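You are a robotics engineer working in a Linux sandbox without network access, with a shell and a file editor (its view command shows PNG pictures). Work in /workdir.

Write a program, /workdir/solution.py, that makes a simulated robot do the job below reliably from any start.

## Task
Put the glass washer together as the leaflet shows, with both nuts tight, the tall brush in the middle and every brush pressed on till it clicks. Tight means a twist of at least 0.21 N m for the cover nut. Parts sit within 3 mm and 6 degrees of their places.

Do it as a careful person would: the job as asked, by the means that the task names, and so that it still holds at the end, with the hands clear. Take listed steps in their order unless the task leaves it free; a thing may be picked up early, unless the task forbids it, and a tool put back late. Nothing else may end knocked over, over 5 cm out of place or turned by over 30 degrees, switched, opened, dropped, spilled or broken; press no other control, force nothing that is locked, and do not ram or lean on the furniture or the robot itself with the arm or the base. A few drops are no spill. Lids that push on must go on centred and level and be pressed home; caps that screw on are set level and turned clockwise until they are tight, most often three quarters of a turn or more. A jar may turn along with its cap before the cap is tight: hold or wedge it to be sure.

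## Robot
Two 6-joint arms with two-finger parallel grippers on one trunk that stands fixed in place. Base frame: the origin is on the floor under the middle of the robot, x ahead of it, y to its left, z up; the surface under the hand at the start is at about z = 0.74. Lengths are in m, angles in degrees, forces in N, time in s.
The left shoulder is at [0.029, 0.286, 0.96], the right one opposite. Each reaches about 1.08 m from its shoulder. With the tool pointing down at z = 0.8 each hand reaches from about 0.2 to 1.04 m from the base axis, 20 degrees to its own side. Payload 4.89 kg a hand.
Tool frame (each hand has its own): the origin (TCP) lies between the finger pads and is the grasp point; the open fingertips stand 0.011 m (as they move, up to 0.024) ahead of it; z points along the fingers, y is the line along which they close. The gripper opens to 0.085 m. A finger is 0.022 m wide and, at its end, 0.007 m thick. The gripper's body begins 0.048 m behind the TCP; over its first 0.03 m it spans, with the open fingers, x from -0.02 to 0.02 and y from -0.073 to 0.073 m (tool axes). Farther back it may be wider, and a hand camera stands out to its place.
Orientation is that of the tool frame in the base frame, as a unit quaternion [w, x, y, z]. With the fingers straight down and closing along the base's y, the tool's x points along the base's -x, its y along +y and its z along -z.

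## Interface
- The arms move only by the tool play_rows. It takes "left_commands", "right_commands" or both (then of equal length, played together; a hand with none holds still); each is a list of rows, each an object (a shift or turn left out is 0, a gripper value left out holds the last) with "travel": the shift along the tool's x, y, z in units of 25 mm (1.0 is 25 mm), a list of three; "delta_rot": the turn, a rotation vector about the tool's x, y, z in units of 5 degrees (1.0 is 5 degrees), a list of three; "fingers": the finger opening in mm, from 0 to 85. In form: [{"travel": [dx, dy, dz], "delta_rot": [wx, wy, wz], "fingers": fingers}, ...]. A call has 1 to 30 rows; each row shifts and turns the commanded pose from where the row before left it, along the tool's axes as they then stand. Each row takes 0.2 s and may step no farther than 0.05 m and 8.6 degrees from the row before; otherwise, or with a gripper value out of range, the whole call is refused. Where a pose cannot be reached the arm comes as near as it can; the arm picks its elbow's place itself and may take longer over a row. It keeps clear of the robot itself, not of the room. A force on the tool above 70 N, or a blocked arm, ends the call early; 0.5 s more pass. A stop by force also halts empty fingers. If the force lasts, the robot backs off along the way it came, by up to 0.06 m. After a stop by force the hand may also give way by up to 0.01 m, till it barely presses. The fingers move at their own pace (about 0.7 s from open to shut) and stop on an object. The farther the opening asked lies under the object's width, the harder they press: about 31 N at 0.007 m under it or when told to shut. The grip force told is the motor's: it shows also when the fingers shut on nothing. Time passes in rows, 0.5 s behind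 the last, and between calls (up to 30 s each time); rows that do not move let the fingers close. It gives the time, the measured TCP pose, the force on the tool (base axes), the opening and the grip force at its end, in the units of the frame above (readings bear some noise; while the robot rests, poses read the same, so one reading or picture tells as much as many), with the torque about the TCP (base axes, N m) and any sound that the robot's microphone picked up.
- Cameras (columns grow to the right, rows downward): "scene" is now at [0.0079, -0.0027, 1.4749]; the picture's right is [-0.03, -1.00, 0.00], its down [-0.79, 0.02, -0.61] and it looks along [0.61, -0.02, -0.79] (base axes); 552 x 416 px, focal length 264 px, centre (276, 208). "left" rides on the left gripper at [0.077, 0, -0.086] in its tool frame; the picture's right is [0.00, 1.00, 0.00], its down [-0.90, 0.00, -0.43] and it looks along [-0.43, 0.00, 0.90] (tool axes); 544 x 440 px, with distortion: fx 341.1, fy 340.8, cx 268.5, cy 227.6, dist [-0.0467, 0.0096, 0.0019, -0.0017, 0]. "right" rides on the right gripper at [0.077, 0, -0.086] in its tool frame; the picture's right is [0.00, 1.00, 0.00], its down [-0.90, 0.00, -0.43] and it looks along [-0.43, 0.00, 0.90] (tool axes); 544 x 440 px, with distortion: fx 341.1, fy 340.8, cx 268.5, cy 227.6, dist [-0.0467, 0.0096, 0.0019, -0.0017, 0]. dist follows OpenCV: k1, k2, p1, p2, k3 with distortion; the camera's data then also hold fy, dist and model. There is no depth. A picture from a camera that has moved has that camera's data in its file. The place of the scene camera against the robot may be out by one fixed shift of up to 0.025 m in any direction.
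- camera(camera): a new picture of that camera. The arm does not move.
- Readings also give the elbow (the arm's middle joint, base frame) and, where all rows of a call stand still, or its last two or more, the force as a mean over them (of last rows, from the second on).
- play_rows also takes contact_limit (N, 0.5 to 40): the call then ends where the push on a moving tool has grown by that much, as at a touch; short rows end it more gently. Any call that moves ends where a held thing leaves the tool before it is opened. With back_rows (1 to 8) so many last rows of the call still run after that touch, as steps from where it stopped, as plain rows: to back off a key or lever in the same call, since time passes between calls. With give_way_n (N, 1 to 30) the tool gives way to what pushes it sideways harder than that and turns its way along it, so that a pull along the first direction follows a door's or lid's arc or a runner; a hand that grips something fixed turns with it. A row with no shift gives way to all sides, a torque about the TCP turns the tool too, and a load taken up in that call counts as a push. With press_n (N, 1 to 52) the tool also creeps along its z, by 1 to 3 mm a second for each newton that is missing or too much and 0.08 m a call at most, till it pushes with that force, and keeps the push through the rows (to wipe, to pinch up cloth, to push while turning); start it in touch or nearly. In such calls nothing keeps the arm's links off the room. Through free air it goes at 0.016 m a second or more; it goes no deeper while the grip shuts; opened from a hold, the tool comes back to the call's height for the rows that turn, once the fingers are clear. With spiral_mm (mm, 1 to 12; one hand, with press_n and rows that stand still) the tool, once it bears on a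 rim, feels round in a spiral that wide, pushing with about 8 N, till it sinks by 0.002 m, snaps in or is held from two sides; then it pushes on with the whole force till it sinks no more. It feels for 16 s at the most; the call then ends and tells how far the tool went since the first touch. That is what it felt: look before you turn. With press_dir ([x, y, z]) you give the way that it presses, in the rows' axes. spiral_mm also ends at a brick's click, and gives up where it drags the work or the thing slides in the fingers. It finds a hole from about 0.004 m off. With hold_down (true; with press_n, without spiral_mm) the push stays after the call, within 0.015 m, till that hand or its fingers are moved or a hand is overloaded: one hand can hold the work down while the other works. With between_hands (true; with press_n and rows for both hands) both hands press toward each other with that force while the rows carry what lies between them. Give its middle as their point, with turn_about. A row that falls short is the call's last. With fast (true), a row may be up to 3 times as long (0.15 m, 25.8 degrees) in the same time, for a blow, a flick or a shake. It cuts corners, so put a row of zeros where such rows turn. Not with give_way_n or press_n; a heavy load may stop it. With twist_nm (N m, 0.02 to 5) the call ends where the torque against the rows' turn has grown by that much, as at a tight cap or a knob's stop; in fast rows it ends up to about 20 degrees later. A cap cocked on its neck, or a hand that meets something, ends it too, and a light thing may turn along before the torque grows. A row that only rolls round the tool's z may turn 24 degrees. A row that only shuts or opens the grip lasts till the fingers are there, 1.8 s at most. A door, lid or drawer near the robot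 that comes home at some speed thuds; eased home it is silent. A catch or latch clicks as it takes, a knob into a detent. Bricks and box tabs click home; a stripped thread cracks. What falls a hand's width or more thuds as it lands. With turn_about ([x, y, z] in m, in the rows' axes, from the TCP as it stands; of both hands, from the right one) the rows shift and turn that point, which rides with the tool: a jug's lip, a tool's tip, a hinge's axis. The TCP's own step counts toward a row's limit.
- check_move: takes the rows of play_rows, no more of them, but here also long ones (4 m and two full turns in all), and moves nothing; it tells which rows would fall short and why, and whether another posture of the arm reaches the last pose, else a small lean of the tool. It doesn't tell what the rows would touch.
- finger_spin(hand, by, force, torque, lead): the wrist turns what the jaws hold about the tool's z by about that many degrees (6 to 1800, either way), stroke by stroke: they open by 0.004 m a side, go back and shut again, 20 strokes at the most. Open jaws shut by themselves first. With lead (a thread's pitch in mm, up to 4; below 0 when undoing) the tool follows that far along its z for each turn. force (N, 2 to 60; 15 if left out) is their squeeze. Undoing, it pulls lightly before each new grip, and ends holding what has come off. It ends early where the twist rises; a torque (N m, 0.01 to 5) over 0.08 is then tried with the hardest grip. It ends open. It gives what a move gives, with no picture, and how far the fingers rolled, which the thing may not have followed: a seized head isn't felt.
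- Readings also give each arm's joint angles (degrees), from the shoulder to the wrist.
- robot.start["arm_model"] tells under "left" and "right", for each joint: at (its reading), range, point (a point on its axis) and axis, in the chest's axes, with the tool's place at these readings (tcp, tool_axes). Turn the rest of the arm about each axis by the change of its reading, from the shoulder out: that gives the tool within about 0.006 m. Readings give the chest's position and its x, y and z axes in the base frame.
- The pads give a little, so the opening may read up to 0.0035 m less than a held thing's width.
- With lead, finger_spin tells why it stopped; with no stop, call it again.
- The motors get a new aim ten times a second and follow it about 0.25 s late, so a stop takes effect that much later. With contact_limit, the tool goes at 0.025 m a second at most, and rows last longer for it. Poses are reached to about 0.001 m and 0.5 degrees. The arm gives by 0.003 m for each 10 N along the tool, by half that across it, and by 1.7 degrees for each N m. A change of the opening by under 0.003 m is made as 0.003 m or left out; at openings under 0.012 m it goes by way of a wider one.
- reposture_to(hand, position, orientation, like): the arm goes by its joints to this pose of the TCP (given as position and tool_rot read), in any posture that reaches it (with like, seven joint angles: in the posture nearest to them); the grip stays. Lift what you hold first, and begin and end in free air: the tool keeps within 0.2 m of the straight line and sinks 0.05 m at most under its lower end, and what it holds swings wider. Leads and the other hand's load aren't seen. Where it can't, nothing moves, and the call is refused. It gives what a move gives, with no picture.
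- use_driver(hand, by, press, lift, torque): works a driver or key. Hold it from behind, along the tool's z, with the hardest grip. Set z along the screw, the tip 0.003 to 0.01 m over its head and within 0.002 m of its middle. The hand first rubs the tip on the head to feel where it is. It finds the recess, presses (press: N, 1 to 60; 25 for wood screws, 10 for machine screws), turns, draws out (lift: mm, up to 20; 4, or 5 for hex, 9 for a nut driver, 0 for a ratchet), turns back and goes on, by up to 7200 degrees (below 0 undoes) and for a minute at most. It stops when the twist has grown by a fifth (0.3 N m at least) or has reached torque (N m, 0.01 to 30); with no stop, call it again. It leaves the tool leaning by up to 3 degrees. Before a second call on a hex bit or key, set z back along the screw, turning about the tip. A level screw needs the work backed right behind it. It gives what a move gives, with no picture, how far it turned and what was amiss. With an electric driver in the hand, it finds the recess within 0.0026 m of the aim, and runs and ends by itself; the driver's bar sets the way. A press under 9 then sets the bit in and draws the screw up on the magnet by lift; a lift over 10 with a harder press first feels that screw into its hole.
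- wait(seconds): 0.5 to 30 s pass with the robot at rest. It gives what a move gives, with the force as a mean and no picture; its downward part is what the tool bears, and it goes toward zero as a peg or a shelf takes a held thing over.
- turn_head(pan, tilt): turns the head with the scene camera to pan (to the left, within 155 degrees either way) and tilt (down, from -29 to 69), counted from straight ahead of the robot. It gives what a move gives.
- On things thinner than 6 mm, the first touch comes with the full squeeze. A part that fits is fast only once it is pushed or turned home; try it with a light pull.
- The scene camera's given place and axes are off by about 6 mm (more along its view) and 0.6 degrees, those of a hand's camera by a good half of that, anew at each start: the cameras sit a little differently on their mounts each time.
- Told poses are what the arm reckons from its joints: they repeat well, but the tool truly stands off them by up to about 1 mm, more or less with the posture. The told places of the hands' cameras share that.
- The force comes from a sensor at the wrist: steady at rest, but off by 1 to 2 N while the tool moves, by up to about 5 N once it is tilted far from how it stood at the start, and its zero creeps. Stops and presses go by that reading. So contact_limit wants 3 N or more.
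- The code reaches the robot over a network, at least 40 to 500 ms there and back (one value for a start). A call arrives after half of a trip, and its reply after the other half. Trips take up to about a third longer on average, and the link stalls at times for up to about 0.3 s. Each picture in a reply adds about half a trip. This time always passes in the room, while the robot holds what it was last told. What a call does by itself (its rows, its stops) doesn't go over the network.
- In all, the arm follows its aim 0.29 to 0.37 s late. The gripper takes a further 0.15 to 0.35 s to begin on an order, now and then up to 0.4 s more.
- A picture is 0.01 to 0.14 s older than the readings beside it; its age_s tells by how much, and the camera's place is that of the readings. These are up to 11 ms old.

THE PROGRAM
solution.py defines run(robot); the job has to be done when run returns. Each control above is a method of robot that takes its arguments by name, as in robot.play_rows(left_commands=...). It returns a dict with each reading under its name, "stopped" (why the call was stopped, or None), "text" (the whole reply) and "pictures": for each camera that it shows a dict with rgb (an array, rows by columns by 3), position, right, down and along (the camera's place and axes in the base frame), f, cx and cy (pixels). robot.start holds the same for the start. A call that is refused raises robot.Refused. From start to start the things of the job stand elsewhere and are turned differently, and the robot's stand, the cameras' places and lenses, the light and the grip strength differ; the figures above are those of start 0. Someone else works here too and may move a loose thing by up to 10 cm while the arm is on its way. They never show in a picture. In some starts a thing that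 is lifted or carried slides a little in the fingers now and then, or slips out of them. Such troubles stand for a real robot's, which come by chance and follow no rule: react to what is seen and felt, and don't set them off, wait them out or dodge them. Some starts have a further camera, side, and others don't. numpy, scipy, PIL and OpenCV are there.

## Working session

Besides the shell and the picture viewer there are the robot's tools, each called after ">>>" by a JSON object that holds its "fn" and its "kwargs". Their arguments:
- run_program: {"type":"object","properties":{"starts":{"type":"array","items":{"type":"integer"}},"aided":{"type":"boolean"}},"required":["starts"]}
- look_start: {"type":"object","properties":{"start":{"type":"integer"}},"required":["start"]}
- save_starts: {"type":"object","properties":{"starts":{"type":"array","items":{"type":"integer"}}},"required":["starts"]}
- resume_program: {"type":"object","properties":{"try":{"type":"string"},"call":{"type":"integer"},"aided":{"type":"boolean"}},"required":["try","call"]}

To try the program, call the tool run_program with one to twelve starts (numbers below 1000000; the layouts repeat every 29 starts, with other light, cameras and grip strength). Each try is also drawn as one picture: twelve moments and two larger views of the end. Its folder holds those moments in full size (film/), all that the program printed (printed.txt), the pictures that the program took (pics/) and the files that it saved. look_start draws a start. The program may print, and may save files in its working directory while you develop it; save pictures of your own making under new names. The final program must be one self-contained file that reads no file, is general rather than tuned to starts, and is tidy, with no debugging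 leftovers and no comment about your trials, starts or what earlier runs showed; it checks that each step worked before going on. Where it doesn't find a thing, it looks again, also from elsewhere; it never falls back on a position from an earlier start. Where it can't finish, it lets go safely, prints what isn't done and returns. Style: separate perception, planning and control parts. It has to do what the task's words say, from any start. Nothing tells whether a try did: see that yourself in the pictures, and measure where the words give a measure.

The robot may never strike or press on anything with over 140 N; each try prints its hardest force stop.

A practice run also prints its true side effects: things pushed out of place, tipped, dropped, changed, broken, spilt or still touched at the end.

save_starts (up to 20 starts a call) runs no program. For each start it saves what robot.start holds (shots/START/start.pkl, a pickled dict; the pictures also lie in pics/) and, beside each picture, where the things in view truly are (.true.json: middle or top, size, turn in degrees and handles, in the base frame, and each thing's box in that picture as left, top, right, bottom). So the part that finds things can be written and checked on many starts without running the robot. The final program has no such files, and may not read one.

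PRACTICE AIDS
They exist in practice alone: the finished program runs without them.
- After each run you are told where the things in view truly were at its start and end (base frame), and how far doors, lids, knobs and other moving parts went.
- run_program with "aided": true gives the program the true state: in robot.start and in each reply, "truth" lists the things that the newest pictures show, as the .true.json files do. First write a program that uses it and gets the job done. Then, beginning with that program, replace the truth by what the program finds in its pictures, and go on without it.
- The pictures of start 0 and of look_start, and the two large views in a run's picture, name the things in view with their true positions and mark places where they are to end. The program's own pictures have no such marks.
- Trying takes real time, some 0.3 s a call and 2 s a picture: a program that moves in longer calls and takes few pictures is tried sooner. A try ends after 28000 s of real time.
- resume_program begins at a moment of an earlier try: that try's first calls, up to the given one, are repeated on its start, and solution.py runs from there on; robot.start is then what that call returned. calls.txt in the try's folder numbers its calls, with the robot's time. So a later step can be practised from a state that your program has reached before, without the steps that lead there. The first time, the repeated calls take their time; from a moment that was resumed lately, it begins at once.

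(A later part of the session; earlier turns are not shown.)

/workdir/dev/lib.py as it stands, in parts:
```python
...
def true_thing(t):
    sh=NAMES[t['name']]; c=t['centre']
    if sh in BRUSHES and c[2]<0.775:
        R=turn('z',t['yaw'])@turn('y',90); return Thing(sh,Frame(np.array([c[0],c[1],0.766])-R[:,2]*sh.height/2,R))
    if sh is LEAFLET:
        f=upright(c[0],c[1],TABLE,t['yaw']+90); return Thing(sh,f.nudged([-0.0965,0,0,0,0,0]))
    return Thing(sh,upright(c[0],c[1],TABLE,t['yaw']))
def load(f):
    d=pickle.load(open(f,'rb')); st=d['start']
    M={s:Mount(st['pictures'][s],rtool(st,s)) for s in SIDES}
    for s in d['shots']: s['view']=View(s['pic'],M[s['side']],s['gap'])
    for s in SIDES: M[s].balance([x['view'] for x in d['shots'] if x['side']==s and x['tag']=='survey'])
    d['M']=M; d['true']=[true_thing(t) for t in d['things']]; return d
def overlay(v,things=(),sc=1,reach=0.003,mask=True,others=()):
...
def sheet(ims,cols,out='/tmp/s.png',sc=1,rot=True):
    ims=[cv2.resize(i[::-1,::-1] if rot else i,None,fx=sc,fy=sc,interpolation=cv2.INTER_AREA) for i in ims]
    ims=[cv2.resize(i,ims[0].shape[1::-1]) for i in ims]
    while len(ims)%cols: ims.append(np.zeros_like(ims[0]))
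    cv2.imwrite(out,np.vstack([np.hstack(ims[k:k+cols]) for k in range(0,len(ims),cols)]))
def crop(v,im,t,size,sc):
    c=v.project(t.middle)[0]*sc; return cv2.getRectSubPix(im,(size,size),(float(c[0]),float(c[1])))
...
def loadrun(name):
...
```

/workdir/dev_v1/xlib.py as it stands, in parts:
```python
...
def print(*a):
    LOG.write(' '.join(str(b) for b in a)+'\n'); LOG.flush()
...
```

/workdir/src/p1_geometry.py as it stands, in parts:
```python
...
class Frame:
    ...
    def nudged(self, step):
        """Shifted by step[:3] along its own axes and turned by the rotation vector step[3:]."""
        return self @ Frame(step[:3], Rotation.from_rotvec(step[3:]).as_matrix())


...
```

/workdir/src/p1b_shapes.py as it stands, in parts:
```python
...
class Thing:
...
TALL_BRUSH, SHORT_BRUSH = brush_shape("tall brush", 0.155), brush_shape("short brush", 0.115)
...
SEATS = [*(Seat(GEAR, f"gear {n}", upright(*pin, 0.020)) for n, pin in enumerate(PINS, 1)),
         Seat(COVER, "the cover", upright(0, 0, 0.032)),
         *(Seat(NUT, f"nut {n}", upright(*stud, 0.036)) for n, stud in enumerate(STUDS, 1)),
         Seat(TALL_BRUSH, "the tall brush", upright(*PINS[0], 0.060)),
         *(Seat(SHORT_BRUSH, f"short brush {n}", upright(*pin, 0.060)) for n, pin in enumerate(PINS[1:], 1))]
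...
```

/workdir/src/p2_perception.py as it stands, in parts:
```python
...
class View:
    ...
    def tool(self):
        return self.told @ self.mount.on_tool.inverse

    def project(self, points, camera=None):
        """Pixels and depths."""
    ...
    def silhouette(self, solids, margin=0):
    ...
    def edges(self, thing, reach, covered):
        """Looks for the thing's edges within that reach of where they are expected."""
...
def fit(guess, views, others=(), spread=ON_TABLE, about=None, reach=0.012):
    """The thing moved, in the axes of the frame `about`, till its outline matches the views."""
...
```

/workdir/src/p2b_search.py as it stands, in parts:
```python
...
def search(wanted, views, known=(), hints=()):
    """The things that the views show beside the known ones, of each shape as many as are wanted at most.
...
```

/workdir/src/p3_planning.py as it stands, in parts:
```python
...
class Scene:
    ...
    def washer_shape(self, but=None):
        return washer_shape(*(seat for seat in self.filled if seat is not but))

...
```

```bash
cd /workdir && grep -n -v "^ *$" runs/018_start9/log.txt | grep -v route | cut -c1-200 | sed -n '50,70p'; echo; grep -h " washer " runs/018_*/log.txt | awk '{print}' | python3 -c "
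import sys,re
for l in sys.stdin:
    m=re.search(r'\[\s*(-?[\d.]+)\s+(-?[\d.]+)\s*\] (\S+) sc',l)
    if m and (abs(float(m[1]))>1.5 or abs(float(m[2]))>1.5): print(l.rstrip())
"; echo; for f in runs/018_*/log.txt; do grep -H " base " $f; done | python3 -c "
import sys,re
n=0
for l in sys.stdin:
    n+=1
    m=re.search(r'\[\s*(-?[\d.]+)\s+(-?[\d.]+)\s*\] (\S+) sc',l)
    if m and (abs(float(m[1]))>1.5 or abs(float(m[2]))>1.5): print(l.rstrip())
print(n)
"
```

```text
55:[472 c278 p72] gripped R [-1.  -0.1 36.8] ax [ -0.1  -0.1 -57.3] sc 0.86/0.64 gap 18.0 TRUE d=[-0.6  0.8  0. ] tilt 0
57:[481 c282 p73] held R [-0.5 -0.5 35.6] ax [ -0.1  -0.1 -57.3] d [ 0.5 -0.4 -1.2] sc 0.89/0.64 gap 18.0 TRUE d=[ 0.7  0.8 -1. ] tilt 0 at [0.4, -0.02, 0.83, 30.01, 0.08, -0.1]
58:[481 c282 p73] base R [ 1.1 -0.5] -0.28 sc 0.94/0.46
59:[485 c284 p73] touch R [ 0.6 -0.   0.1] [ 0.  -0.  -0.1] F [-0.4 -0.3  0. ]  the force on the tool changed by as much
60:[490 c289 p74] washer R [-0.1 -0.3] -0.15 sc 0.98/0.80
61:[490 c289 p74] part R [ 0.7 -0. ] sc 0.94/1.00
62:[490 c289 p74] done R gear 3
63:[500 c294 p75] pre L cover [0.582, 0.273, 0.753] moved [0.1 0.4] sc 0.97/0.83 ang [-82.   0.   0.] op 34 TRUE d=[ 0.  -0.2  0. ] tilt 0
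64:[507 c299 p76] gripped L [  0.4 -70.   31. ] ax [ -0.2   0.1 -57.3] sc 0.93/0.40 gap 12.0 TRUE d=[ 0.  -0.4  0. ] tilt 0
66:[516 c303 p77] held L [  0.4 -70.   31.1] ax [ -0.1  -0.1 -57.3] d [ 0.  -0.1  0.1] sc 0.83/0.40 gap 12.0 TRUE d=[ 0.4 -0.5  0. ] tilt 0 at [0.52, 0.04, 0.86, -87.73, 0.18, -0.02]
67:[516 c303 p77] base L [0. 0.] 0.00 sc 0.00/0.00
68:[521 c305 p77] touch L [-0.4  0.3  0.1] [-0.1  0.1  0. ] F [-1.5  0.4  0.8]  the force on the tool changed by as much
69:[527 c310 p78] washer L [ 0.1 -7. ] 0.07 sc 0.67/0.42
70:[527 c310 p78] part L [-0.3  7.3] sc 0.81/0.97
71:[527 c310 p78] done L the cover
72:[532 c313 p79] pre L nut [0.659, 0.055, 0.748] moved [-0.4  0.2] sc 0.95/1.00 ang [0. 0. 0.] op 46 TRUE d=[-0.3  0.   0.5] tilt 0
73:[537 c318 p80] gripped L [-0.3  0.1 26.6] ax [ -0.3   0.1 -57.3] sc 1.00/0.50 gap 28.5 TRUE d=[-0.7 -0.1  0.5] tilt 0
75:[546 c322 p81] held L [-0.6  0.1 27.1] ax [ -0.3   0.1 -57.3] d [-0.4  0.   0.5] sc 1.00/0.50 gap 28.5 TRUE d=[-1.2 -0.3  0.9] tilt 1 at [0.45, -0.04, 0.83, -0.08, 0.32, -0.08]
76:[546 c322 p81] base L [-0.4  7.1] -0.03 sc 0.98/0.19
77:[549 c324 p81] touch L [ 0.3  0.  15.8] [-0.2 -0.1  0.2] F [-0.4  0.2  0.6]  the force on the tool changed by as much
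78:[551 c326 p81] push L [ 0.6 -0.2 15.8] [-0.2 -0.1  0.2] F [-0.8  0.3  1.5]  

[290 c188 p44] washer L [ 1.8 -0.9] -0.14 sc 0.99/0.90
[758 c366 p78] washer L [ 2.3 -1.8] 0.05 sc 0.98/0.34
[1245 c535 p104] washer L [ 2.4 -1.5] -0.08 sc 0.99/0.33
[1626 c762 p152] washer R [-2.6  1.1] -0.05 sc 1.00/0.18
[1630 c765 p153] washer R [-2.7  1.1] -0.13 sc 1.00/0.26
[862 c346 p61] washer L [-0.3  1.6] 0.10 sc 0.99/0.35
[1033 c428 p72] washer L [0.3 2. ] 0.04 sc 0.97/0.29
[1150 c475 p77] washer L [-0.  -1.6] 0.08 sc 0.95/0.29
[1302 c552 p88] washer R [-0.  2.] -0.09 sc 0.94/0.17
[1187 c606 p129] washer L [0.7 1.6] 0.15 sc 0.99/0.26
[270 c191 p41] washer L [ 1.  -6.4] -0.11 sc 0.57/0.42
[573 c266 p55] washer R [-0.  -1.7] -0.12 sc 0.92/0.38
[1069 c468 p82] washer R [-1.7 -0.7] -0.18 sc 1.00/0.29
[527 c310 p78] washer L [ 0.1 -7. ] 0.07 sc 0.67/0.42
[592 c339 p82] washer L [-0.1  7.5] -0.10 sc 0.92/0.35
[599 c345 p84] washer L [ 0.2 -3.8] 0.07 sc 0.77/0.45
[609 c350 p85] washer R [0.3 4.3] -0.10 sc 0.91/0.34
[1053 c538 p129] washer L [0.2 2.3] -0.04 sc 0.91/0.39

runs/018_start11/log.txt:[783 c380 p81] base R [0.7 1.6] -0.13 sc 0.61/0.12
runs/018_start12/log.txt:[645 c304 p59] base L [-2.3 -1.5] -0.21 sc 0.52/0.09
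runs/018_start12/log.txt:[1122 c459 p76] base L [ 0.6 -2.5] 0.08 sc 0.92/0.26
runs/018_start15/log.txt:[243 c187 p48] base R [ 1.7 -0.1] -0.01 sc 0.96/0.53
runs/018_start15/log.txt:[503 c335 p89] base R [2.2 0.1] -0.19 sc 0.90/0.43
runs/018_start17/log.txt:[194 c138 p32] base R [1.6 0.5] -0.10 sc 0.94/0.45
runs/018_start18/log.txt:[232 c130 p34] base R [ 1.6 -0.1] 0.02 sc 0.95/0.53
runs/018_start18/log.txt:[354 c197 p46] base R [1.9 0.4] -0.10 sc 0.92/0.45
runs/018_start28/log.txt:[172 c115 p28] base R [1.7 0.3] -0.04 sc 0.90/0.62
runs/018_start9/log.txt:[546 c322 p81] base L [-0.4  7.1] -0.03 sc 0.98/0.19
149
```

```bash
cd /workdir && for s in 3 10 11 12 14 15; do echo "== $s"; grep -v " route " runs/018_start$s/log.txt | grep -B4 "TROUBLE" | grep -v "stock\|finds no clear\|! check\|  ! stopped" | cut -c1-200 | grep -B3 "TROUBLE the \(short\|tall\|nut\|base\|brush\)"; done
```

```text
== 3
[980 c410 p70] gripped R [45.  -4.9  1.1] ax [-57.    5.8   0.2] sc 0.73/0.24 gap 54.5 TRUE d=[1.1 0.4 0. ] tilt 90
[994 c417 p71] held R [42.7  0.   8.1] ax [-57.3  -0.    0.7] d [-2.3  0.   7. ] sc 0.53/0.33 gap 54.0 TRUE d=[ 0.3 -6.2  3.5] tilt 46 at [0.74, 0.03, 0.82, 89.99, 45.2, -0.06]
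[1022 c429 p72] held L [-0.1 -4.3 95.2] ax [  0.2   0.9 -57.3] d [-0.1 -4.3  2.2] sc 0.43/0.40 gap 53.6 TRUE d=[-1.4  0.3 -2.9] tilt 7 at [0.51, 0.01, 0.93, 14.98, 0.07, -0.09]
[1022 c429 p72] TROUBLE the short brush does not sit in the fingers as it should
== 10
[1028 c444 p73] done R short brush 1
[1038 c449 p74] pre L short brush [0.641, 0.4, 0.766] moved [ 0.6 -0.1] sc 0.81/0.72 ang [-118.    0.    0.] op 72 TRUE d=[-0.8 -0.   0. ] tilt 90
[1044 c454 p75] gripped L [44.3  1.4  2. ] ax [-57.3  -0.7  -0.1] sc 0.41/0.24 gap 51.5 TRUE d=[-1.4 -0.3  0. ] tilt 90
[1044 c454 p75] TROUBLE the short brush is not between the fingers as it should be
--
[1089 c489 p85] washer R [ 0.5 -0.2] -0.06 sc 0.99/0.34
[1099 c494 p86] pre L short brush [0.648, 0.396, 0.766] moved [ 0.3 -0.7] sc 0.85/0.71 ang [-118.    0.    0.] op 72 TRUE d=[-0.7  0.1  0. ] tilt 90
[1106 c499 p87] gripped L [44.6  1.5  2.5] ax [-57.3  -1.   -0.1] sc 0.43/0.25 gap 51.1 TRUE d=[-1.3 -0.5  0. ] tilt 90
[1106 c499 p87] TROUBLE the short brush is not between the fingers as it should be
== 11
[705 c327 p68] part R [-0.6  1.3] sc 1.00/1.00
[705 c327 p68] done R nut 1
[709 c330 p69] pre R nut [0.633, -0.336, 0.748] moved [0.5 0.5] sc 1.00/1.00 ang [0. 0. 0.] op 46 TRUE d=[ 0.2 -1.3  0.5] tilt 0
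[716 c334 p69] TROUBLE the nut was not gripped
--
[1490 c657 p121] washer R [ 0.2 -0.1] -0.03 sc 1.00/0.23
[1495 c660 p122] washer R [0.4 0.1] 0.00 sc 1.00/0.17
[1505 c665 p123] washer L [ 0.  -0.2] 0.13 sc 1.00/0.19
[1505 c665 p123] TROUBLE the base is not where it was
--
[1547 c699 p133] washer R [ 0.  -0.6] -0.28 sc 1.00/0.25
[1552 c702 p134] washer R [ 0.5 -0.2] -0.20 sc 1.00/0.17
[1562 c707 p135] washer L [ 0.4 -1. ] -0.05 sc 0.96/0.19
[1562 c707 p135] TROUBLE the base is not where it was
--
[1634 c771 p155] washer R [0.2 0. ] 0.01 sc 1.00/0.24
[1639 c774 p156] washer R [0.5 0.2] 0.07 sc 1.00/0.17
[1649 c779 p157] washer L [ 0.1 -0.1] 0.15 sc 0.98/0.18
[1649 c779 p157] TROUBLE the base is not where it was
== 12
[322 c196 p41] part L [ 0.1 -0.1] sc 0.68/0.97
[322 c196 p41] done L the cover
[333 c201 p42] pre R nut [0.595, -0.332, 0.748] moved [0. 0.] sc 0.00/1.00 ang [0. 0. 0.] op 46 TRUE d=[ 62.9 -17.5   0.5] tilt 0
[333 c201 p42] TROUBLE the nut is not where it was seen
== 14
[1003 c447 p84] pre L short brush [0.56, 0.508, 0.766] moved [0.2 0.4] sc 0.83/0.70 ang [-49.   0.   0.] op 72 TRUE d=[-0.2  0.5  0. ] tilt 90
[1010 c452 p85] gripped L [44.5  0.6  1.3] ax [-57.3  -0.2   0.1] sc 0.61/0.25 gap 51.5 TRUE d=[-0.5  0.   0. ] tilt 90
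[1022 c458 p86] held L [32.4  0.   7.5] ax [-57.3   0.    1.5] d [-12.1   0.    6.2] sc 0.46/0.26 gap 51.5 TRUE d=[  0.    9.5 -10.2] tilt 78 at [0.66, 0.01, 0.82, -90.11, 45.0, 0.05]
[1029 c461 p86] TROUBLE the brush was not handed over
--
[1217 c586 p108] pre R short brush [0.645, 0.006, 0.766] moved [ 0.4 -0.5] sc 0.94/0.71 ang [-89.   0.   0.] op 72 TRUE d=[-0.4  1.8  0. ] tilt 90
[1224 c591 p109] gripped R [47.1  0.7  2.3] ax [-57.3  -0.6   0.3] sc 0.84/0.27 gap 50.9 TRUE d=[-1.1  0.6  0. ] tilt 90
[1242 c598 p110] held R [39.3  0.   0.5] ax [-57.3   0.    1. ] d [-7.8  0.  -1.8] sc 0.42/0.26 gap 51.2 TRUE d=[  0.6   7.4 -15.2] tilt 77 at [0.66, 0.07, 0.82, 89.94, 45.43, -0.06]
[1242 c598 p110] TROUBLE the short brush does not sit in the fingers as it should
== 15
[987 c469 p104] part R [-0.1  1.5] sc 1.00/1.00
[987 c469 p104] done R nut 2
[991 c472 p105] pre R tall brush [0.402, -0.182, 0.818] moved [-0.7 -0.9] sc 0.05/0.44 ang [0. 0. 0.] op 72 TRUE d=[0.1 0.1 0.5] tilt 0
[991 c472 p105] TROUBLE the tall brush is not where it was seen
--
[1265 c648 p135] done L short brush 4
[1273 c651 p136] pre L short brush [0.532, 0.45, 0.766] moved [-0.1  0.8] sc 0.82/0.71 ang [-76.   0.   0.] op 72 TRUE d=[ 0.5 -1.7  0. ] tilt 90
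[1279 c656 p137] gripped L [44.1  1.3  2. ] ax [-57.3  -0.5  -0.4] sc 0.33/0.23 gap 51.5 TRUE d=[ 0.2 -1.3  0. ] tilt 90
[1279 c656 p137] TROUBLE the short brush is not between the fingers as it should be
```

```bash
cd /workdir && cat > /tmp/a.py <<'E'
exec(open('/workdir/dev/lib.py').read())
ims=[]
for run,ps in (('018_start3',(70,71,72)),('018_start10',(75,)),('018_start14',(85,86,110)),('018_start15',(137,105))):
    d=loadrun(run)
    for p in ps:
        v=d['V'][p]
        th=[]
        if v.load: th=[Thing(v.load.shape,v.tool@v.load.frame)]
        else:
            c=[t for t in v.truth if 'brush' in t['name'] and 'gear' not in t['name']]
            t=min(c,key=lambda t:np.linalg.norm(np.array(t['centre'])[:2]-v.tool.origin[:2])); th=[true_thing(t)]
        ims.append(overlay(v,th,reach=0.006))
sheet(ims,3,rot=False)
E
python /tmp/a.py
```

```text
(no output)
```

View /tmp/s.png

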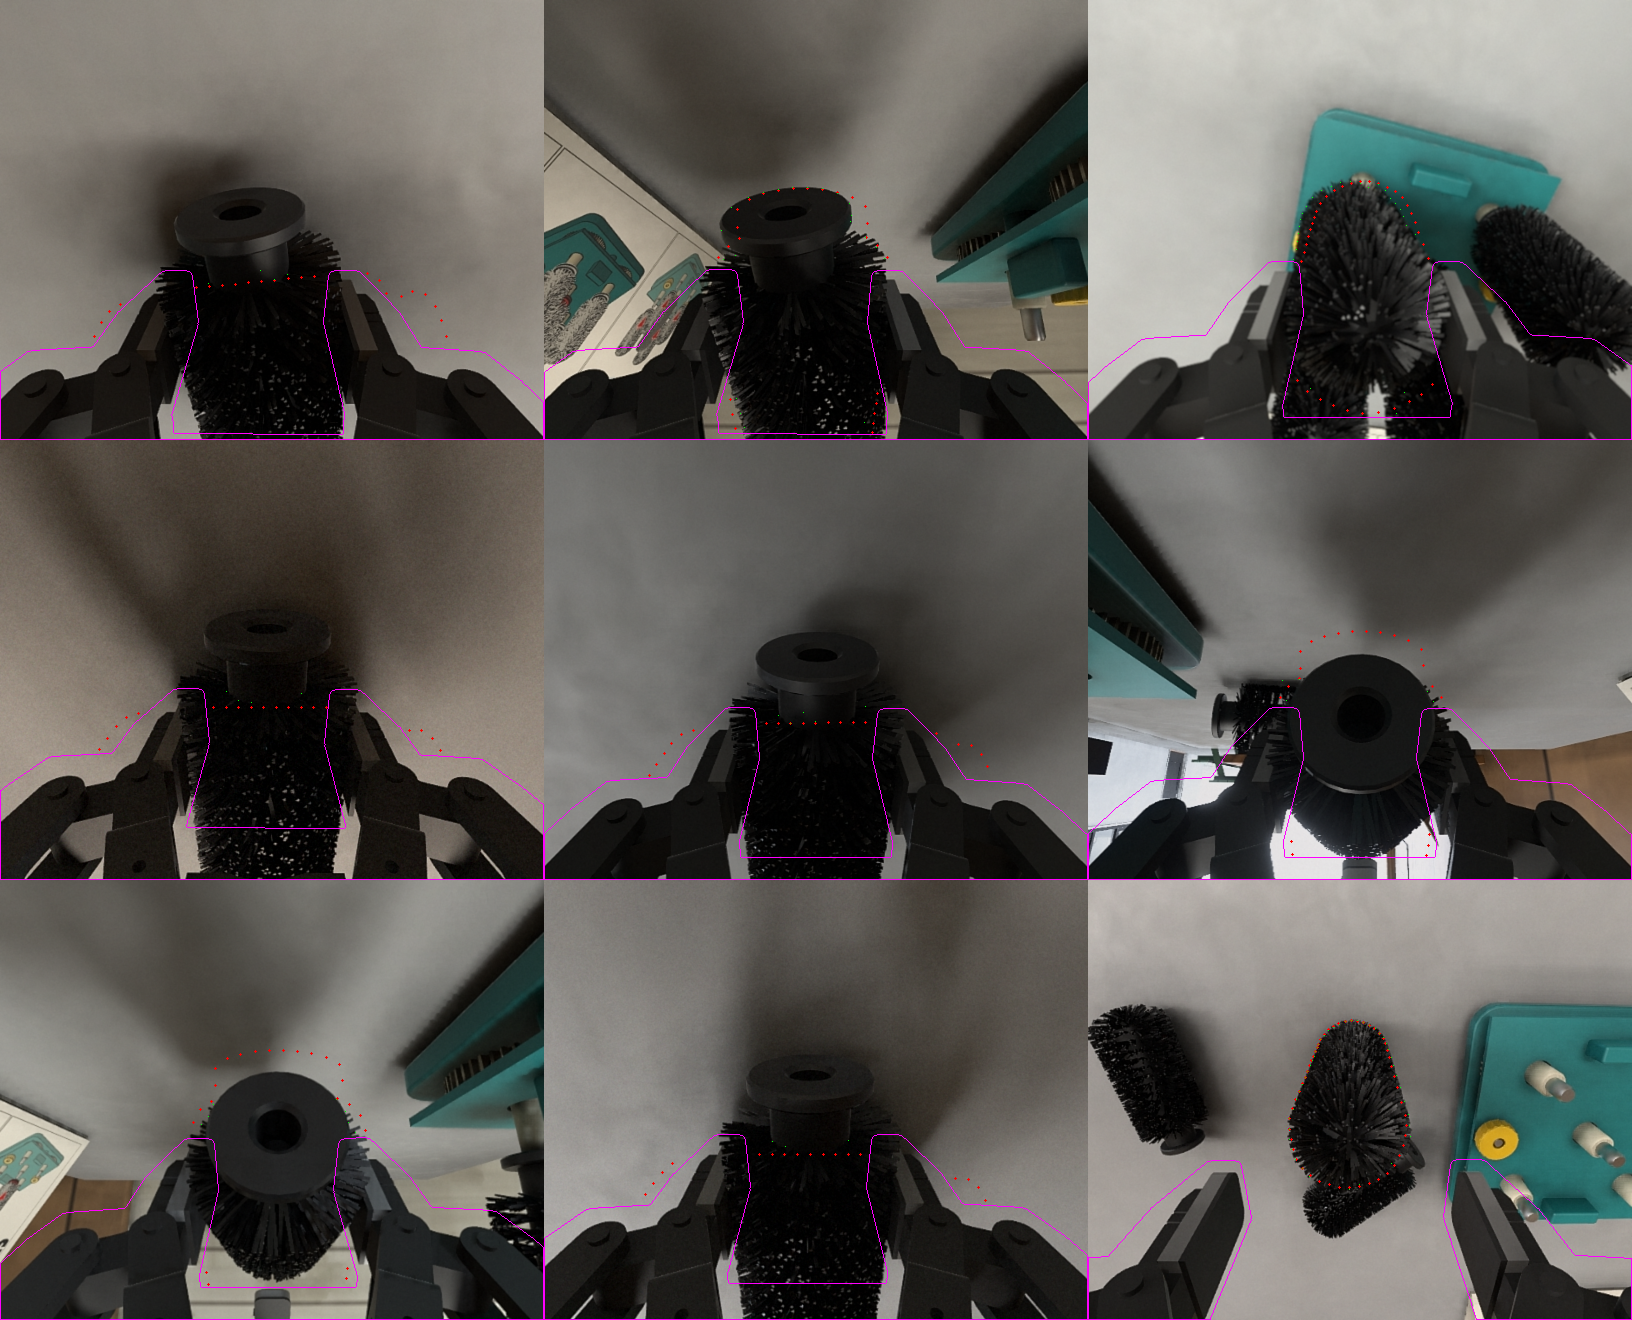

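```bash
cd /workdir && grep -h "gripped" runs/01[78]_*/log.txt | grep -v TROUBLE | python3 -c "
import sys,re,collections
D=collections.defaultdict(list)
for l in sys.stdin:
    m=re.search(r'ax \[(.*?)\] sc (\S+)/(\S+) gap (\S+)',l)
    ax=[float(x) for x in m[1].split()]; g=float(m[4]); k=('side' if abs(ax[2])<30 else 'top')+str(round(g/8))
    D[k].append((g,float(m[2]),ax[1]))
for k,v in D.items(): print(k,len(v),'gap',sorted(x[0] for x in v)[:3],sorted(x[0] for x in v)[-4:],'sc',sorted(x[1] for x in v)[:10],'skew',sorted(abs(x[2]) for x in v)[-4:])
"; grep -H " held " runs/01[78]_*/log.txt | grep "45\.\|44\.9" | grep "ax \[-57" | python3 -c "
import sys,re
for l in sys.stdin:
    m=re.search(r'start(\d+).*?p(\d+)\].* d \[(.*?)\] sc (\S+)/(\S+) gap (\S+) TRUE d=\[(.*?)\] tilt (\S+)',l)
    print(m[1],m[2],m[3].split(),m[4],m[6],m[7].split(),m[8],end=' | ')
" | tr -d "'"; echo; grep -h " pre .*\[0.2[0-9]*, \|pre .*\[0.3[0-3]" runs/018_*/log.txt | cut -c1-120; python3 - <<'E'
import pickle,numpy as np
np.set_printoptions(suppress=True,precision=3)
d=pickle.load(open('/workdir/runs/018_start28/data.pkl','rb')); m=d['start']['arm_model']['right']
for k in range(7): print(m['at'][k],m['range'][k],m['point'][k],m['axis'][k])
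print(m['tcp'], d['start']['right_position'])
for t in d['start']['truth']: print(t['name'],t['centre'],end='; ')
E
```

```text
top2 85 gap [12.0, 12.0, 12.0] [18.0, 18.0, 18.1, 18.1] sc [0.69, 0.83, 0.85, 0.85, 0.86, 0.86, 0.86, 0.86, 0.86, 0.86] skew [0.3, 0.3, 0.3, 0.3]
top4 26 gap [28.0, 28.0, 28.1] [28.5, 28.5, 28.5, 28.5] sc [0.0, 0.0, 0.71, 1.0, 1.0, 1.0, 1.0, 1.0, 1.0, 1.0] skew [0.2, 0.2, 0.2, 0.3]
side6 64 gap [50.8, 50.8, 50.9] [51.7, 51.7, 51.7, 52.0] sc [0.33, 0.41, 0.43, 0.45, 0.48, 0.52, 0.55, 0.58, 0.59, 0.6] skew [1.0, 1.0, 1.2, 2.3]
top1 2 gap [11.9, 11.9] [11.9, 11.9] sc [1.0, 1.0] skew [0.0, 0.1]
top3 4 gap [27.5, 27.5, 27.5] [27.5, 27.5, 27.5, 27.6] sc [1.0, 1.0, 1.0, 1.0] skew [0.1, 0.1, 0.1, 0.3]
top6 3 gap [51.1, 51.3, 51.7] [51.1, 51.3, 51.7] sc [0.52, 0.92, 0.94] skew [0.1, 0.2, 0.3]
side7 2 gap [54.5, 54.5] [54.5, 54.5] sc [0.73, 0.74] skew [5.8, 7.2]
2 60 [-0.5, 0., 1.] 0.80 51.2 [-1.7, -2.2, 1.2] 47 | 2 66 [5., 0., 0.1] 0.88 51.6 [0.1, 0.1, -0.7] 45 | 2 77 [-0., -0., 0.3] 0.92 51.6 [0.6, -0., -0.8] 45 | 6 54 [-0.5, 0., -0.3] 0.90 51.5 [0.1, 1.4, -2.6] 45 | 6 60 [0.5, 0., -3.4] 0.78 51.5 [-0.2, 2., -1.7] 45 | 6 66 [-2.6, 0., 0.3] 0.96 51.5 [0.2, 0.4, -0.3] 45 | 6 72 [0.4, 0., -2.7] 0.78 51.5 [0.1, 2.5, -1.3] 45 | 6 78 [-0.2, -0., 0.5] 0.91 51.5 [0.7, 0.8, -0.2] 45 | 10 54 [-0.6, 0., 0.3] 0.89 51.5 [-0.5, 0.5, -1.3] 45 | 10 65 [-0.2, 0., 0.6] 0.87 51.5 [0.4, 1.4, -0.5] 45 | 11 86 [0.3, -0., -3.6] 0.67 51.7 [0.5, 3.7, -4.] 45 | 11 91 [1.4, -0., -4.6] 0.74 51.7 [0.6, 4.7, -3.] 45 | 11 112 [0.5, 0., -2.2] 0.85 51.7 [-0.1, -1.5, -1.] 45 | 11 118 [0.5, 0., -2.2] 0.79 51.7 [-0.4, -1.5, -0.7] 45 | 12 64 [-0.5, 0., -1.6] 0.93 51.6 [-0.5, 2.3, -1.8] 45 | 12 70 [0.3, -0., -1.1] 0.83 51.6 [-0.2, 0.7, 0.1] 46 | 12 75 [0.1, -0., -0.4] 0.91 51.6 [-0.7, -0.4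, -0.6] 45 | 12 80 [-2.2, 0., 5.3] 0.65 51.6 [-1.5, 3.9, 2.8] 45 | 12 86 [2.6, -0., -6.5] 0.62 52.0 [1.1, -6.7, -2.9] 45 | 14 75 [-0.3, 0., 0.6] 0.86 51.5 [0.3, 2.1, -0.5] 45 | 14 81 [0.2, -0., 0.1] 0.88 51.5 [0.5, 2.5, -0.7] 45 | 14 86 [-12.1, 0., 6.2] 0.46 51.5 [0., 9.5, -10.2] 78 | 14 99 [-0., 0., 0.2] 0.83 51.5 [0.5, 2.1, 0.2] 45 | 14 104 [-0.3, 0., -0.3] 0.95 51.5 [0., -0.2, -0.] 45 | 14 110 [-7.8, 0., -1.8] 0.42 51.2 [0.6, 7.4, -15.2] 77 | 14 123 [-0.3, 0., 0.8] 0.90 50.9 [0.2, 0.2, -0.2] 45 | 15 121 [0.7, -0., -3.2] 0.75 51.5 [0.6, -4.2, -1.7] 45 | 15 127 [-0.1, -0., 0.5] 0.91 51.5 [-0.5, 0.9, -1.1] 45 | 15 132 [0.1, 0., 0.5] 0.90 51.5 [-0.3, 0.6, -0.2] 45 | 15 150 [0.3, -0., 1.8] 0.75 50.8 [0.1, 0.1, 0.6] 45 | 16 70 [-0.4, 0., -1.5] 0.82 51.6 [-0.8, 0.3, -2.3] 45 | 16 76 [0.4, 0., -1.6] 0.90 51.6 [-0., -0.5, -0.9] 45 | 16 81 [-0.1, 0., -0.] 0.92 51.6 [0.8, -0.9, -0.7] 45 | 16 86 [-0.1, -0., 0.2] 0.88 51.6 [0.2, -0.2, -0.6] 45 | 16 92 [0.5, -0., -3.2] 0.82 51.6 [0.1, 1.4, -1.5] 45 | 17 60 [-0.2, 0., -0.7] 0.77 51.7 [-0.5, -1.5, -1.] 47 | 17 65 [0.1, 0., 0.1] 0.91 51.7 [-0.1, -1.6, -0.5] 45 | 17 83 [-0.4, -0., 0.8] 0.95 50.9 [-0.4, 0.1, -0.4] 45 | 17 89 [-0.1, 0., -0.1] 0.91 51.7 [0., 1.2, 0.1] 45 | 18 64 [-0.5, -0., 3.3] 0.85 51.6 [0.7, 1.7, -0.3] 45 | 18 70 [-0., -0., -0.6] 0.87 51.6 [0.4, 0.5, 0.6] 45 | 18 76 [-0., 0., -0.4] 0.84 51.6 [-0.3, -1.2, -0.7] 45 | 18 81 [0.2, 0., -1.1] 0.82 51.6 [0.3, 2.3, -0.1] 45 | 18 99 [-0.4, -0., 0.7] 0.84 50.8 [-0.2, -0.2, -0.1] 45 | 19 64 [0.7, -0., -0.1] 0.97 51.1 [-0.2, 2.1, -2.2] 45 | 19 69 [-0.4, 0., -0.2] 0.90 51.5 [-0.2, 0.9, -0.2] 45 | 19 75 [-3.2, 0., -0.9] 0.91 51.5 [-0.1, -1., -0.8] 45 | 19 85 [0.1, -0., -0.4] 0.91 51.5 [-0.3, 1., -0.9] 45 | 3 54 [-0.4, 0., 1.2] 0.98 51.7 [0.7, 1.5, -1.2] 45 | 3 60 [0., 0., 0.9] 0.84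 51.7 [1., 0.9, -0.1] 45 | 3 65 [-0., 0., -0.2] 0.86 51.7 [-0.2, 0.5, -1.] 45 | 3 71 [-2.3, 0., 7.] 0.53 54.0 [0.3, -6.2, 3.5] 46 | 3 90 [-1.7, 0., 6.1] 0.58 54.0 [1.1, 7., 3.] 46 | 
[110 c65 p18] pre L gear [0.31, 0.131, 0.769] moved [0.4 0. ] sc 0.93/1.00 ang [0. 0. 0.] op 40 TRUE d=[-0.6 -0.2  0. ] 
[138 c84 p22] pre L gear [0.332, 0.257, 0.769] moved [0.4 0.4] sc 0.93/1.00 ang [0. 0. 0.] op 40 TRUE d=[-0.9 -0.4  0. ]
[172 c107 p26] pre R gear [0.322, -0.276, 0.769] moved [0.6 0.7] sc 0.93/1.00 ang [0. 0. 0.] op 40 TRUE d=[ 0.7 -1.1  0.
[202 c127 p30] pre R gear [0.308, -0.064, 0.769] moved [-1.8  1.3] sc 0.93/1.00 ang [0. 0. 0.] op 40 TRUE d=[ 0.6 -1.1  
[220 c134 p30] pre L gear [0.279, 0.153, 0.769] moved [-0.4 -4.5] sc 0.93/0.98 ang [0. 0. 0.] op 40 TRUE d=[0.9 0.9 0. ]
[253 c155 p34] pre L gear [0.281, 0.02, 0.769] moved [ 0.6 -1.9] sc 0.93/1.00 ang [0. 0. 0.] op 40 TRUE d=[0.6 1.6 0. ] 
[198 c157 p42] pre L gear [0.318, 0.174, 0.769] moved [0.  0.2] sc 0.95/0.96 ang [0. 0. 0.] op 40 TRUE d=[ 0.3 -0.6  0. 
[489 c326 p87] pre R gear [0.288, 0.278, 0.769] moved [ 0.3 -0. ] sc 0.93/1.00 ang [120.   0.   0.] op 40 TRUE d=[-0.2  
[182 c100 p28] pre R gear [0.293, -0.21, 0.769] moved [-0.2  0.4] sc 0.96/1.00 ang [0. 0. 0.] op 40 TRUE d=[-0.1  0.1  0
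[684 c277 p57] pre R nut [0.331, -0.105, 0.748] moved [ 0.2 -0.2] sc 1.00/1.00 ang [0. 0. 0.] op 46 TRUE d=[0.2 0.1 0.5]
[100 c64 p18] pre L gear [0.33, 0.133, 0.769] moved [ 4.4 -3.4] sc 0.12/0.96 ang [0. 0. 0.] op 40 TRUE d=[-46.2 -60.5   
[179 c123 p32] pre L gear [0.285, 0.073, 0.769] moved [0.1 0.1] sc 0.95/0.98 ang [0. 0. 0.] op 40 TRUE d=[-0.9 -0.5  0. 
[161 c106 p26] pre R gear [0.283, -0.161, 0.769] moved [ 0.2 -0.1] sc 0.93/1.00 ang [0. 0. 0.] op 40 TRUE d=[0.4 0.2 0. 
[585 c271 p56] pre L nut [0.319, -0.366, 0.748] moved [0.5 0.2] sc 0.95/1.00 ang [-60.   0.   0.] op 46 TRUE d=[-0.2  1.
[670 c336 p74] pre L nut [0.32, -0.365, 0.748] moved [0.6 0.6] sc 1.00/1.00 ang [60.  0.  0.] op 46 TRUE d=[-0.6  0.3  0
[735 c381 p86] pre L nut [0.319, -0.366, 0.748] moved [-0.1  0.2] sc 1.00/1.00 ang [-120.    0.    0.] op 46 TRUE d=[0.3
[790 c420 p96] pre L nut [0.319, -0.365, 0.748] moved [0.5 1.4] sc 1.00/1.00 ang [-180.    0.    0.] op 46 TRUE d=[-0.1 
[102 c65 p18] pre L gear [0.326, 0.206, 0.769] moved [-0.1 -0.2] sc 0.93/1.00 ang [0. 0. 0.] op 40 TRUE d=[ 0.8 -0.3  0.
[187 c124 p30] pre R gear [0.298, -0.186, 0.769] moved [ 0.2 -0.1] sc 0.93/0.98 ang [0. 0. 0.] op 40 TRUE d=[-0.5 -0.1  
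[466 c273 p71] pre R gear [0.301, 0.314, 0.769] moved [ 0.7 -0.5] sc 0.98/1.00 ang [120.   0.   0.] op 40 TRUE d=[-0.6  
-30.15 [-170.0, 170.0] [0.06, -0.42, 0.0] [0.0, 0.0, 1.0]
-16.1 [-95.0, 112.0] [0.1293, -0.3007, 0.0] [0.5023, 0.8647, 0.0]
0.0 [0.0, 0.0] [0.1293, -0.3007, 0.0] [0.0, 0.0, 0.0]
118.98 [2.0, 164.0] [-0.0384, -0.3548, 0.4083] [0.5023, 0.8647, 0.0]
102.87 [-66.0, 273.0] [0.2921, -0.5467, 0.321] [-0.5023, -0.8647, 0.0]
89.98 [-170.0, 170.0] [0.3559, -0.4369, 0.321] [-0.8647, 0.5023, 0.0002]
-30.14 [-175.0, 175.0] [0.4423, -0.4871, 0.2209] [0.0, 0.0004, -1.0]
[0.4423, -0.487, 0.0789] [0.4425, -0.4869, 1.039]
glass washer base [0.447, -0.1, 0.767]; brush gear [0.645, -0.029, 0.769]; brush gear [0.667, -0.304, 0.769]; brush gear [0.412, -0.261, 0.769]; gear cover [0.517, 0.148, 0.753]; tall brush [0.336, -0.566, 0.766]; short brush [0.498, -0.514, 0.766]; short brush [0.484, -0.385, 0.766]; short brush [0.635, 0.333, 0.766]; cover nut [0.319, -0.365, 0.749]; cover nut [0.667, -0.209, 0.749]; leaflet [0.817, 0.015, 0.873]; 
```

```bash
cd /workdir && cat > /tmp/a.py <<'E'
exec(open('/workdir/dev/lib.py').read())
for f in sorted(glob.glob('runs/01[78]_*/data.pkl')):
    d=pickle.load(open(f,'rb'))
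    B=[(k,t['centre'][:2],t['yaw']) for k,s in enumerate(d['shots']) for t in (s['truth'] or []) if t['name']=='glass washer base']
    ch=[B[0]]+[b for a,b in zip(B,B[1:]) if a[1:]!=b[1:]]
    print(f.split('/')[1],ch[:6],len(ch))
E
python /tmp/a.py; grep -h " washer " runs/01[78]_*/log.txt | python3 -c "
import sys,re
v=sorted(float(re.search(r'sc (\S+)/',l)[1]) for l in sys.stdin); print(len(v),v[:30])"; grep -h " part " runs/01[78]_*/log.txt | python3 -c "
import sys,re
v=sorted(float(re.search(r'sc (\S+)/',l)[1]) for l in sys.stdin); print(len(v),v[:30])"
```

```text
017_start2 [(0, [0.571, -0.006], -91.0)] 1
017_start6 [(0, [0.46, 0.05], -90.0)] 1
018_start10 [(2, [0.447, -0.075], -97.0), (46, [0.446, -0.075], -97.0)] 2
018_start11 [(0, [0.515, -0.013], -156.0), (67, [0.514, -0.014], -156.0), (82, [0.514, -0.015], -156.0)] 3
018_start12 [(0, [0.538, -0.161], 7.0), (55, [0.537, -0.161], 7.0)] 2
018_start14 [(0, [0.488, 0.054], 86.0)] 1
018_start15 [(0, [0.46, 0.0], -90.0), (99, [0.459, 0.001], -90.0)] 2
018_start16 [(0, [0.603, 0.0], -6.0)] 1
018_start17 [(0, [0.443, 0.225], 104.0), (51, [0.443, 0.224], 104.0), (52, [0.442, 0.224], 104.0)] 3
018_start18 [(0, [0.46, -0.1], -90.0), (61, [0.459, -0.1], -90.0)] 2
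018_start19 [(0, [0.416, -0.065], -79.0), (56, [0.415, -0.065], -79.0), (60, [0.415, -0.066], -79.0), (61, [0.415, -0.065], -79.0)] 4
018_start28 [(0, [0.447, -0.1], -86.0)] 1
018_start3 [(0, [0.561, 0.066], -89.0), (45, [0.56, 0.066], -89.0)] 2
018_start9 [(0, [0.446, 0.037], -88.0), (99, [0.445, 0.037], -88.0)] 2
300 [0.57, 0.67, 0.77, 0.81, 0.88, 0.88, 0.88, 0.88, 0.89, 0.89, 0.89, 0.89, 0.89, 0.89, 0.89, 0.9, 0.9, 0.9, 0.9, 0.9, 0.9, 0.9, 0.9, 0.9, 0.91, 0.91, 0.91, 0.91, 0.91, 0.91]
143 [0.0, 0.0, 0.0, 0.0, 0.6, 0.67, 0.68, 0.69, 0.7, 0.7, 0.71, 0.73, 0.74, 0.75, 0.76, 0.76, 0.77, 0.79, 0.8, 0.8, 0.81, 0.83, 0.85, 0.86, 0.86, 0.88, 0.88, 0.88, 0.88, 0.9]
```

```bash
cd /workdir && cat > /tmp/b.py <<'E'
exec(open('/workdir/dev/lib.py').read())
ims=[]
d=loadrun('018_start9')
for p in (78,84):
    v=d['V'][p]; w=Thing(washer_shape(*SEATS[:6]),d['base'][v.side])
    for r in (0.003,0.006,0.012):
        t=fit(w,[v],reach=r); print(p,r,(t.frame.origin-w.frame.origin)*1000,round(t.score,2),round(t.seen,2))
    ims.append(overlay(v,[w],reach=0.012,sc=1.5))
d=loadrun('018_start15'); v=d['V'][105]
T=[true_thing(t) for t in v.truth]
tb=[t for t in T if t.shape is TALL_BRUSH][0]; oth=[t for t in T if t.shape is SHORT_BRUSH]
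print(fit(tb,[v]).score,fit(tb,[v],oth).score,fit(tb,[v],oth).seen, fit(tb,[v],oth+[Thing(washer_shape(*SEATS[:8]),d['base']['right'])]).score)
print([l for l in open('/workdir/runs/018_start15/log.txt') if ' stock ' in l][-2:])
sheet(ims,2,rot=False)
E
python /tmp/b.py
```

```text
78 0.003 [0.1724 0.2445 0.    ] 0.97 0.37
78 0.006 [0.1728 0.2446 0.    ] 0.97 0.37
78 0.012 [ 0.4157 -7.032   0.    ] 0.67 0.42
84 0.003 [-0.0637  0.55    0.    ] 0.99 0.49
84 0.006 [-0.0637  0.5503  0.    ] 0.99 0.49
84 0.012 [ 0.1066 -3.9333  0.    ] 0.73 0.48
0.8113207547169812 0.6829268292682927 0.43617021276595747 0.6829268292682927
['[1018 c500 p113] stock missing {} l(0.69,0.16)0.91/1.6 w(0.46,0.00)0.92/1.2 s(0.52,-0.18)0.95/3.1 s(0.53,0.45)0.96/2.3 t^(0.40,-0.18)1.00/0.9 s(0.36,0.42)0.94/1.4 s(0.42,-0.34)0.92/1.6\n', '[1310 c685 p145] stock missing {} l(0.69,0.16)0.91/1.6 w(0.46,0.00)0.92/0.9 s(0.54,0.45)0.94/2.4\n']
```

View /tmp/s.png

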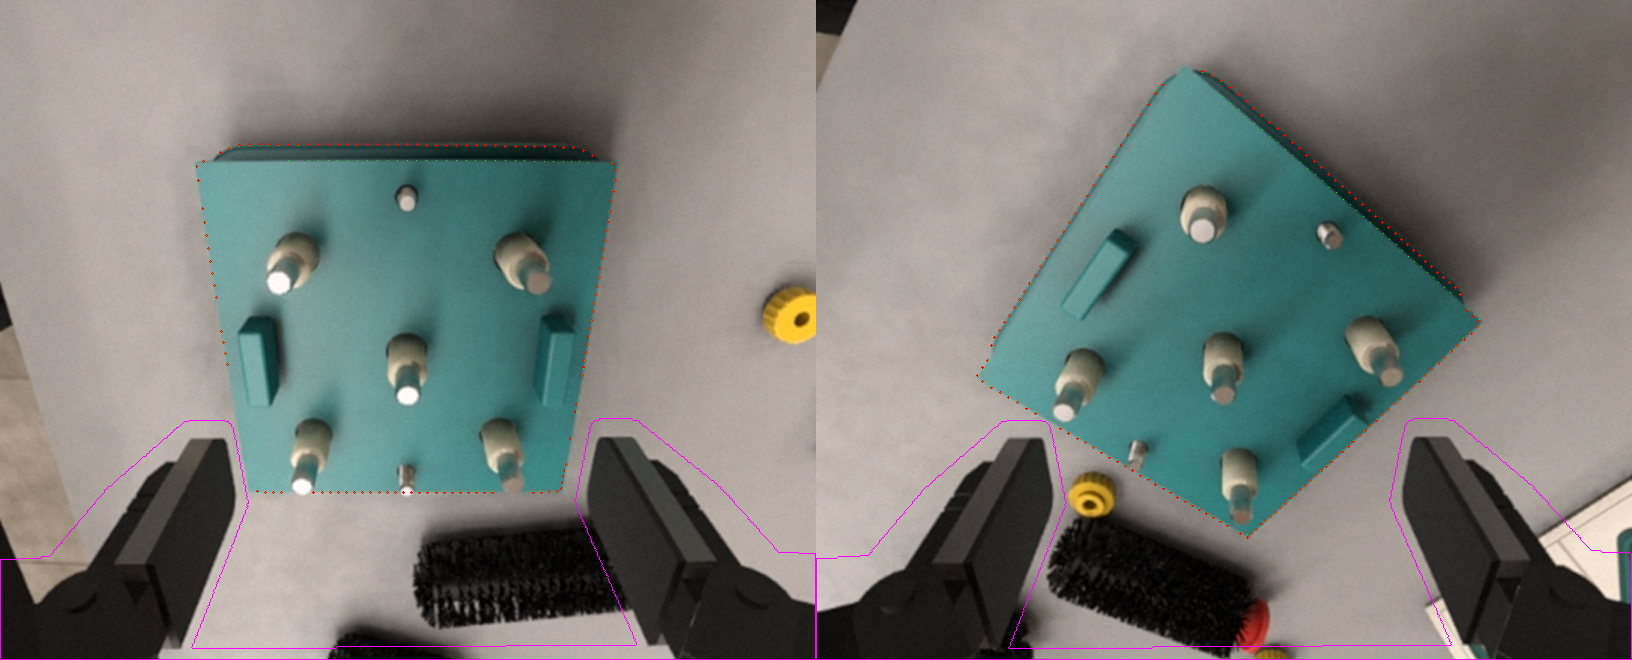

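```bash
cd /workdir && grep " stock " runs/018_start15/log.txt | cut -c1-330 | sed -n '4,5p'; grep -c " spiral " runs/01[78]_*/log.txt | tr '\n' ' ' | sed 's/runs\///g; s/\/log.txt//g'; echo; grep -H -B3 " spiral " runs/01[78]_*/log.txt | grep -v "start9" | cut -c10-150 | grep "spiral\|touch" | head -30; cat > /tmp/b.py <<'E'
exec(open('/workdir/dev/lib.py').read())
d=loadrun('018_start15'); v=d['V'][105]
T=[true_thing(t) for t in v.truth]
tb=[t for t in T if t.shape is TALL_BRUSH][0]; oth=[t for t in T if t.shape is SHORT_BRUSH]+[Thing(washer_shape(*SEATS[:8]),d['base']['right'])]
rng=np.random.default_rng(0)
for k in range(8):
    g=Thing(tb.shape,tb.frame.nudged(np.r_[rng.normal(0,0.001,2),0,0,0,rng.uniform(-3,3)]))
    t=fit(g,[v],oth); print(round(t.score,2),round(t.seen,2),(t.middle-tb.middle)*1000,round(t.frame.tilt,1))
E
python /tmp/b.py
```

```text
[387 c280 p74] stock missing {} l(0.69,0.16)0.91/1.6 c(0.57,0.22)0.98/6.0 w(0.46,0.00)0.97/5.9 t^(0.40,-0.18)0.96/2.4 s(0.36,0.42)0.95/2.2 s(0.53,0.45)0.94/2.6 s(0.52,-0.18)0.90/3.4 s(0.42,-0.33)0.84/3.9 g(0.29,0.28)0.98/4.0 n(0.62,0.08)0.95/6.1 n(0.67,-0.10)0.94/4.8
[469 c318 p85] stock missing {} l(0.69,0.16)0.91/1.6 c(0.57,0.22)0.96/4.7 w(0.46,0.00)0.87/4.8 t^(0.40,-0.18)0.99/1.9 s(0.52,-0.18)0.94/3.4 s(0.42,-0.33)0.93/2.7 s(0.36,0.42)0.94/1.9 s(0.53,0.45)0.91/2.3 g(0.29,0.28)1.00/2.7 n(0.67,-0.09)1.00/3.3 n(0.62,0.08)0.95/3.5
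017_start2:0 017_start6:0 018_start10:0 018_start11:0 018_start12:3 018_start14:0 018_start15:0 018_start16:0 018_start17:0 018_start18:0 018_start19:0 018_start28:0 018_start3:1 018_start9:2 
start12/log.txt-[408 c250 p54] touch R [-0.1 -0.1 16.5] [-0.1 -0.1 -0.1] F [0.4 0.1 0.6]  the force on the tool changed by as much
start12/log.txt:[415 c253 p54] spiral R [ 1.2 -2.3  8. ] [-0.2  0.6 -0.4] F [0.6 0.5 1. ]  it sank and bears again, or is held from
start12/log.txt-[650 c308 p59] touch L [-0.  -1.  15.6] [-0.1  0.2 -0.1] F [-0.2 -0.9 -0.1]  the force on the tool changed by as much
start12/log.txt:[656 c311 p59] spiral L [-1.3 -2.3  7.1] [-0.2 -0.6  0.1] F [ 0.4 -1.2  0.4]  it sank and bears again, or is held from
start12/log.txt-[1128 c463 p76] touch L [-0.5  0.2 18.5] [-0.2  0.5  0.1] F [ 0.3 -0.2  0.6]  the force on the tool changed by as much
start12/log.txt:[1138 c466 p76] spiral L [ 1.7 -3.3  2.1] [-0.1  0.1 -0.6] F [ 0.1 -0.9  1.1]  it sank and bears again, or is held from
start3/log.txt-[1168 c523 p91] touch R [-0.1  0.1 21.2] [-0.1  0.2 -0. ] F [-0.3  0.   0.2]  the force on the tool changed by as much
start3/log.txt:[1175 c526 p91] spiral R [ 1.  -1.   4.4] [-0.1 -0.4  0.8] F [-0.6  0.1  1.8]  it sank and bears again, or is held from
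0.62 0.43 [0.1017 0.7204 0.    ] 0.0
0.9 0.42 [0.0477 0.6441 0.    ] 0.0
0.76 0.44 [-0.1226  0.2812  0.    ] 0.0
0.44 0.44 [-0.1653  0.0662  0.    ] 0.0
0.93 0.44 [-0.2397  0.4736  0.    ] 0.0
0.9 0.44 [-0.1565 -0.0668  0.    ] 0.0
0.98 0.44 [-0.1475  0.4231  0.    ] 0.0
0.9 0.44 [-0.1063  0.5261  0.    ] 0.0
```

```bash
cd /workdir && cat > /tmp/b.py <<'E'
exec(open('/workdir/dev/lib.py').read())
d=loadrun('018_start15'); v=d['V'][105]
T=[true_thing(t) for t in v.truth]
tb=[t for t in T if t.shape is TALL_BRUSH][0]; oth=[t for t in T if t.shape is SHORT_BRUSH]+[Thing(washer_shape(*SEATS[:8]),d['base']['right'])]
rng=np.random.default_rng(0); ims=[]
for k in range(5):
    g=Thing(tb.shape,tb.frame.nudged(np.r_[rng.normal(0,0.001,2),0,0,0,rng.uniform(-3,3)]))
    t=fit(g,[v],oth)
    e=v.edges(t,0.002,v.hidden|v.silhouette([s for o in oth for s in o.solids],1))
    r=np.sum((v.project(t.frame(e.points))[0]-e.pixels)*e.normals,axis=1)
    print(round(t.score,2),e.found.sum(),len(e.found),e.slack[0].round(2),r[e.found].round(0)[:40])
    if k in(3,4): ims.append(crop(v,overlay(v,[t],3,0.002,others=oth),t,700,3))
sheet(ims,2,rot=False)
E
python /tmp/b.py
```

```text
0.62 39 41 0.82 [-3. -2. -3. -2. -2. -1. -1. -1. -1. -1. -1. -1. -1. -1. -1. -1. -1. -1. -0. -0.  1.  0. -0. -0. -0.  0.  1. -1.  0. -0.  0. -0. -1. -1. -0. -1. -1. -1. -1.]
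0.9 39 40 0.82 [-1. -3. -3. -2. -2. -1. -1. -1. -1. -1. -1. -1. -1. -1. -1. -1. -1. -1. -0. -0.  1.  1. -1.  0. -0.  0.  0. -0.  0. -0.  0. -0. -1. -1. -1. -1. -1. -2. -1.]
0.76 39 40 0.84 [-1. -2. -2. -3. -1. -1.  0. -0. -0.  0.  0. -0. -0. -0. -0. -0. -0. -0.  0.  0.  1.  1. -0.  1.  0.  0. -0.  0. -0. -1. -0. -1. -1. -1. -1. -1. -2. -2. -2.]
0.44 41 41 0.84 [-2. -1. -2. -2. -2.  0. -0.  1.  1.  0.  1.  1.  0.  0.  0.  0.  0.  0.  0.  0.  1.  1.  2.  1.  1.  0.  0.  0.  0. -1. -0. -1. -0. -1. -2. -1. -2. -2. -2. -3.]
0.93 41 41 0.82 [-3. -2. -3. -3. -3. -1. -1.  0. -0. -0. -0. -0. -0. -0. -0. -0. -0. -1. -0. -0.  1.  0.  1.  1.  0.  0.  0.  1.  1. -0.  0. -0.  0. -0. -1. -1. -1. -1. -1. -2.]
```

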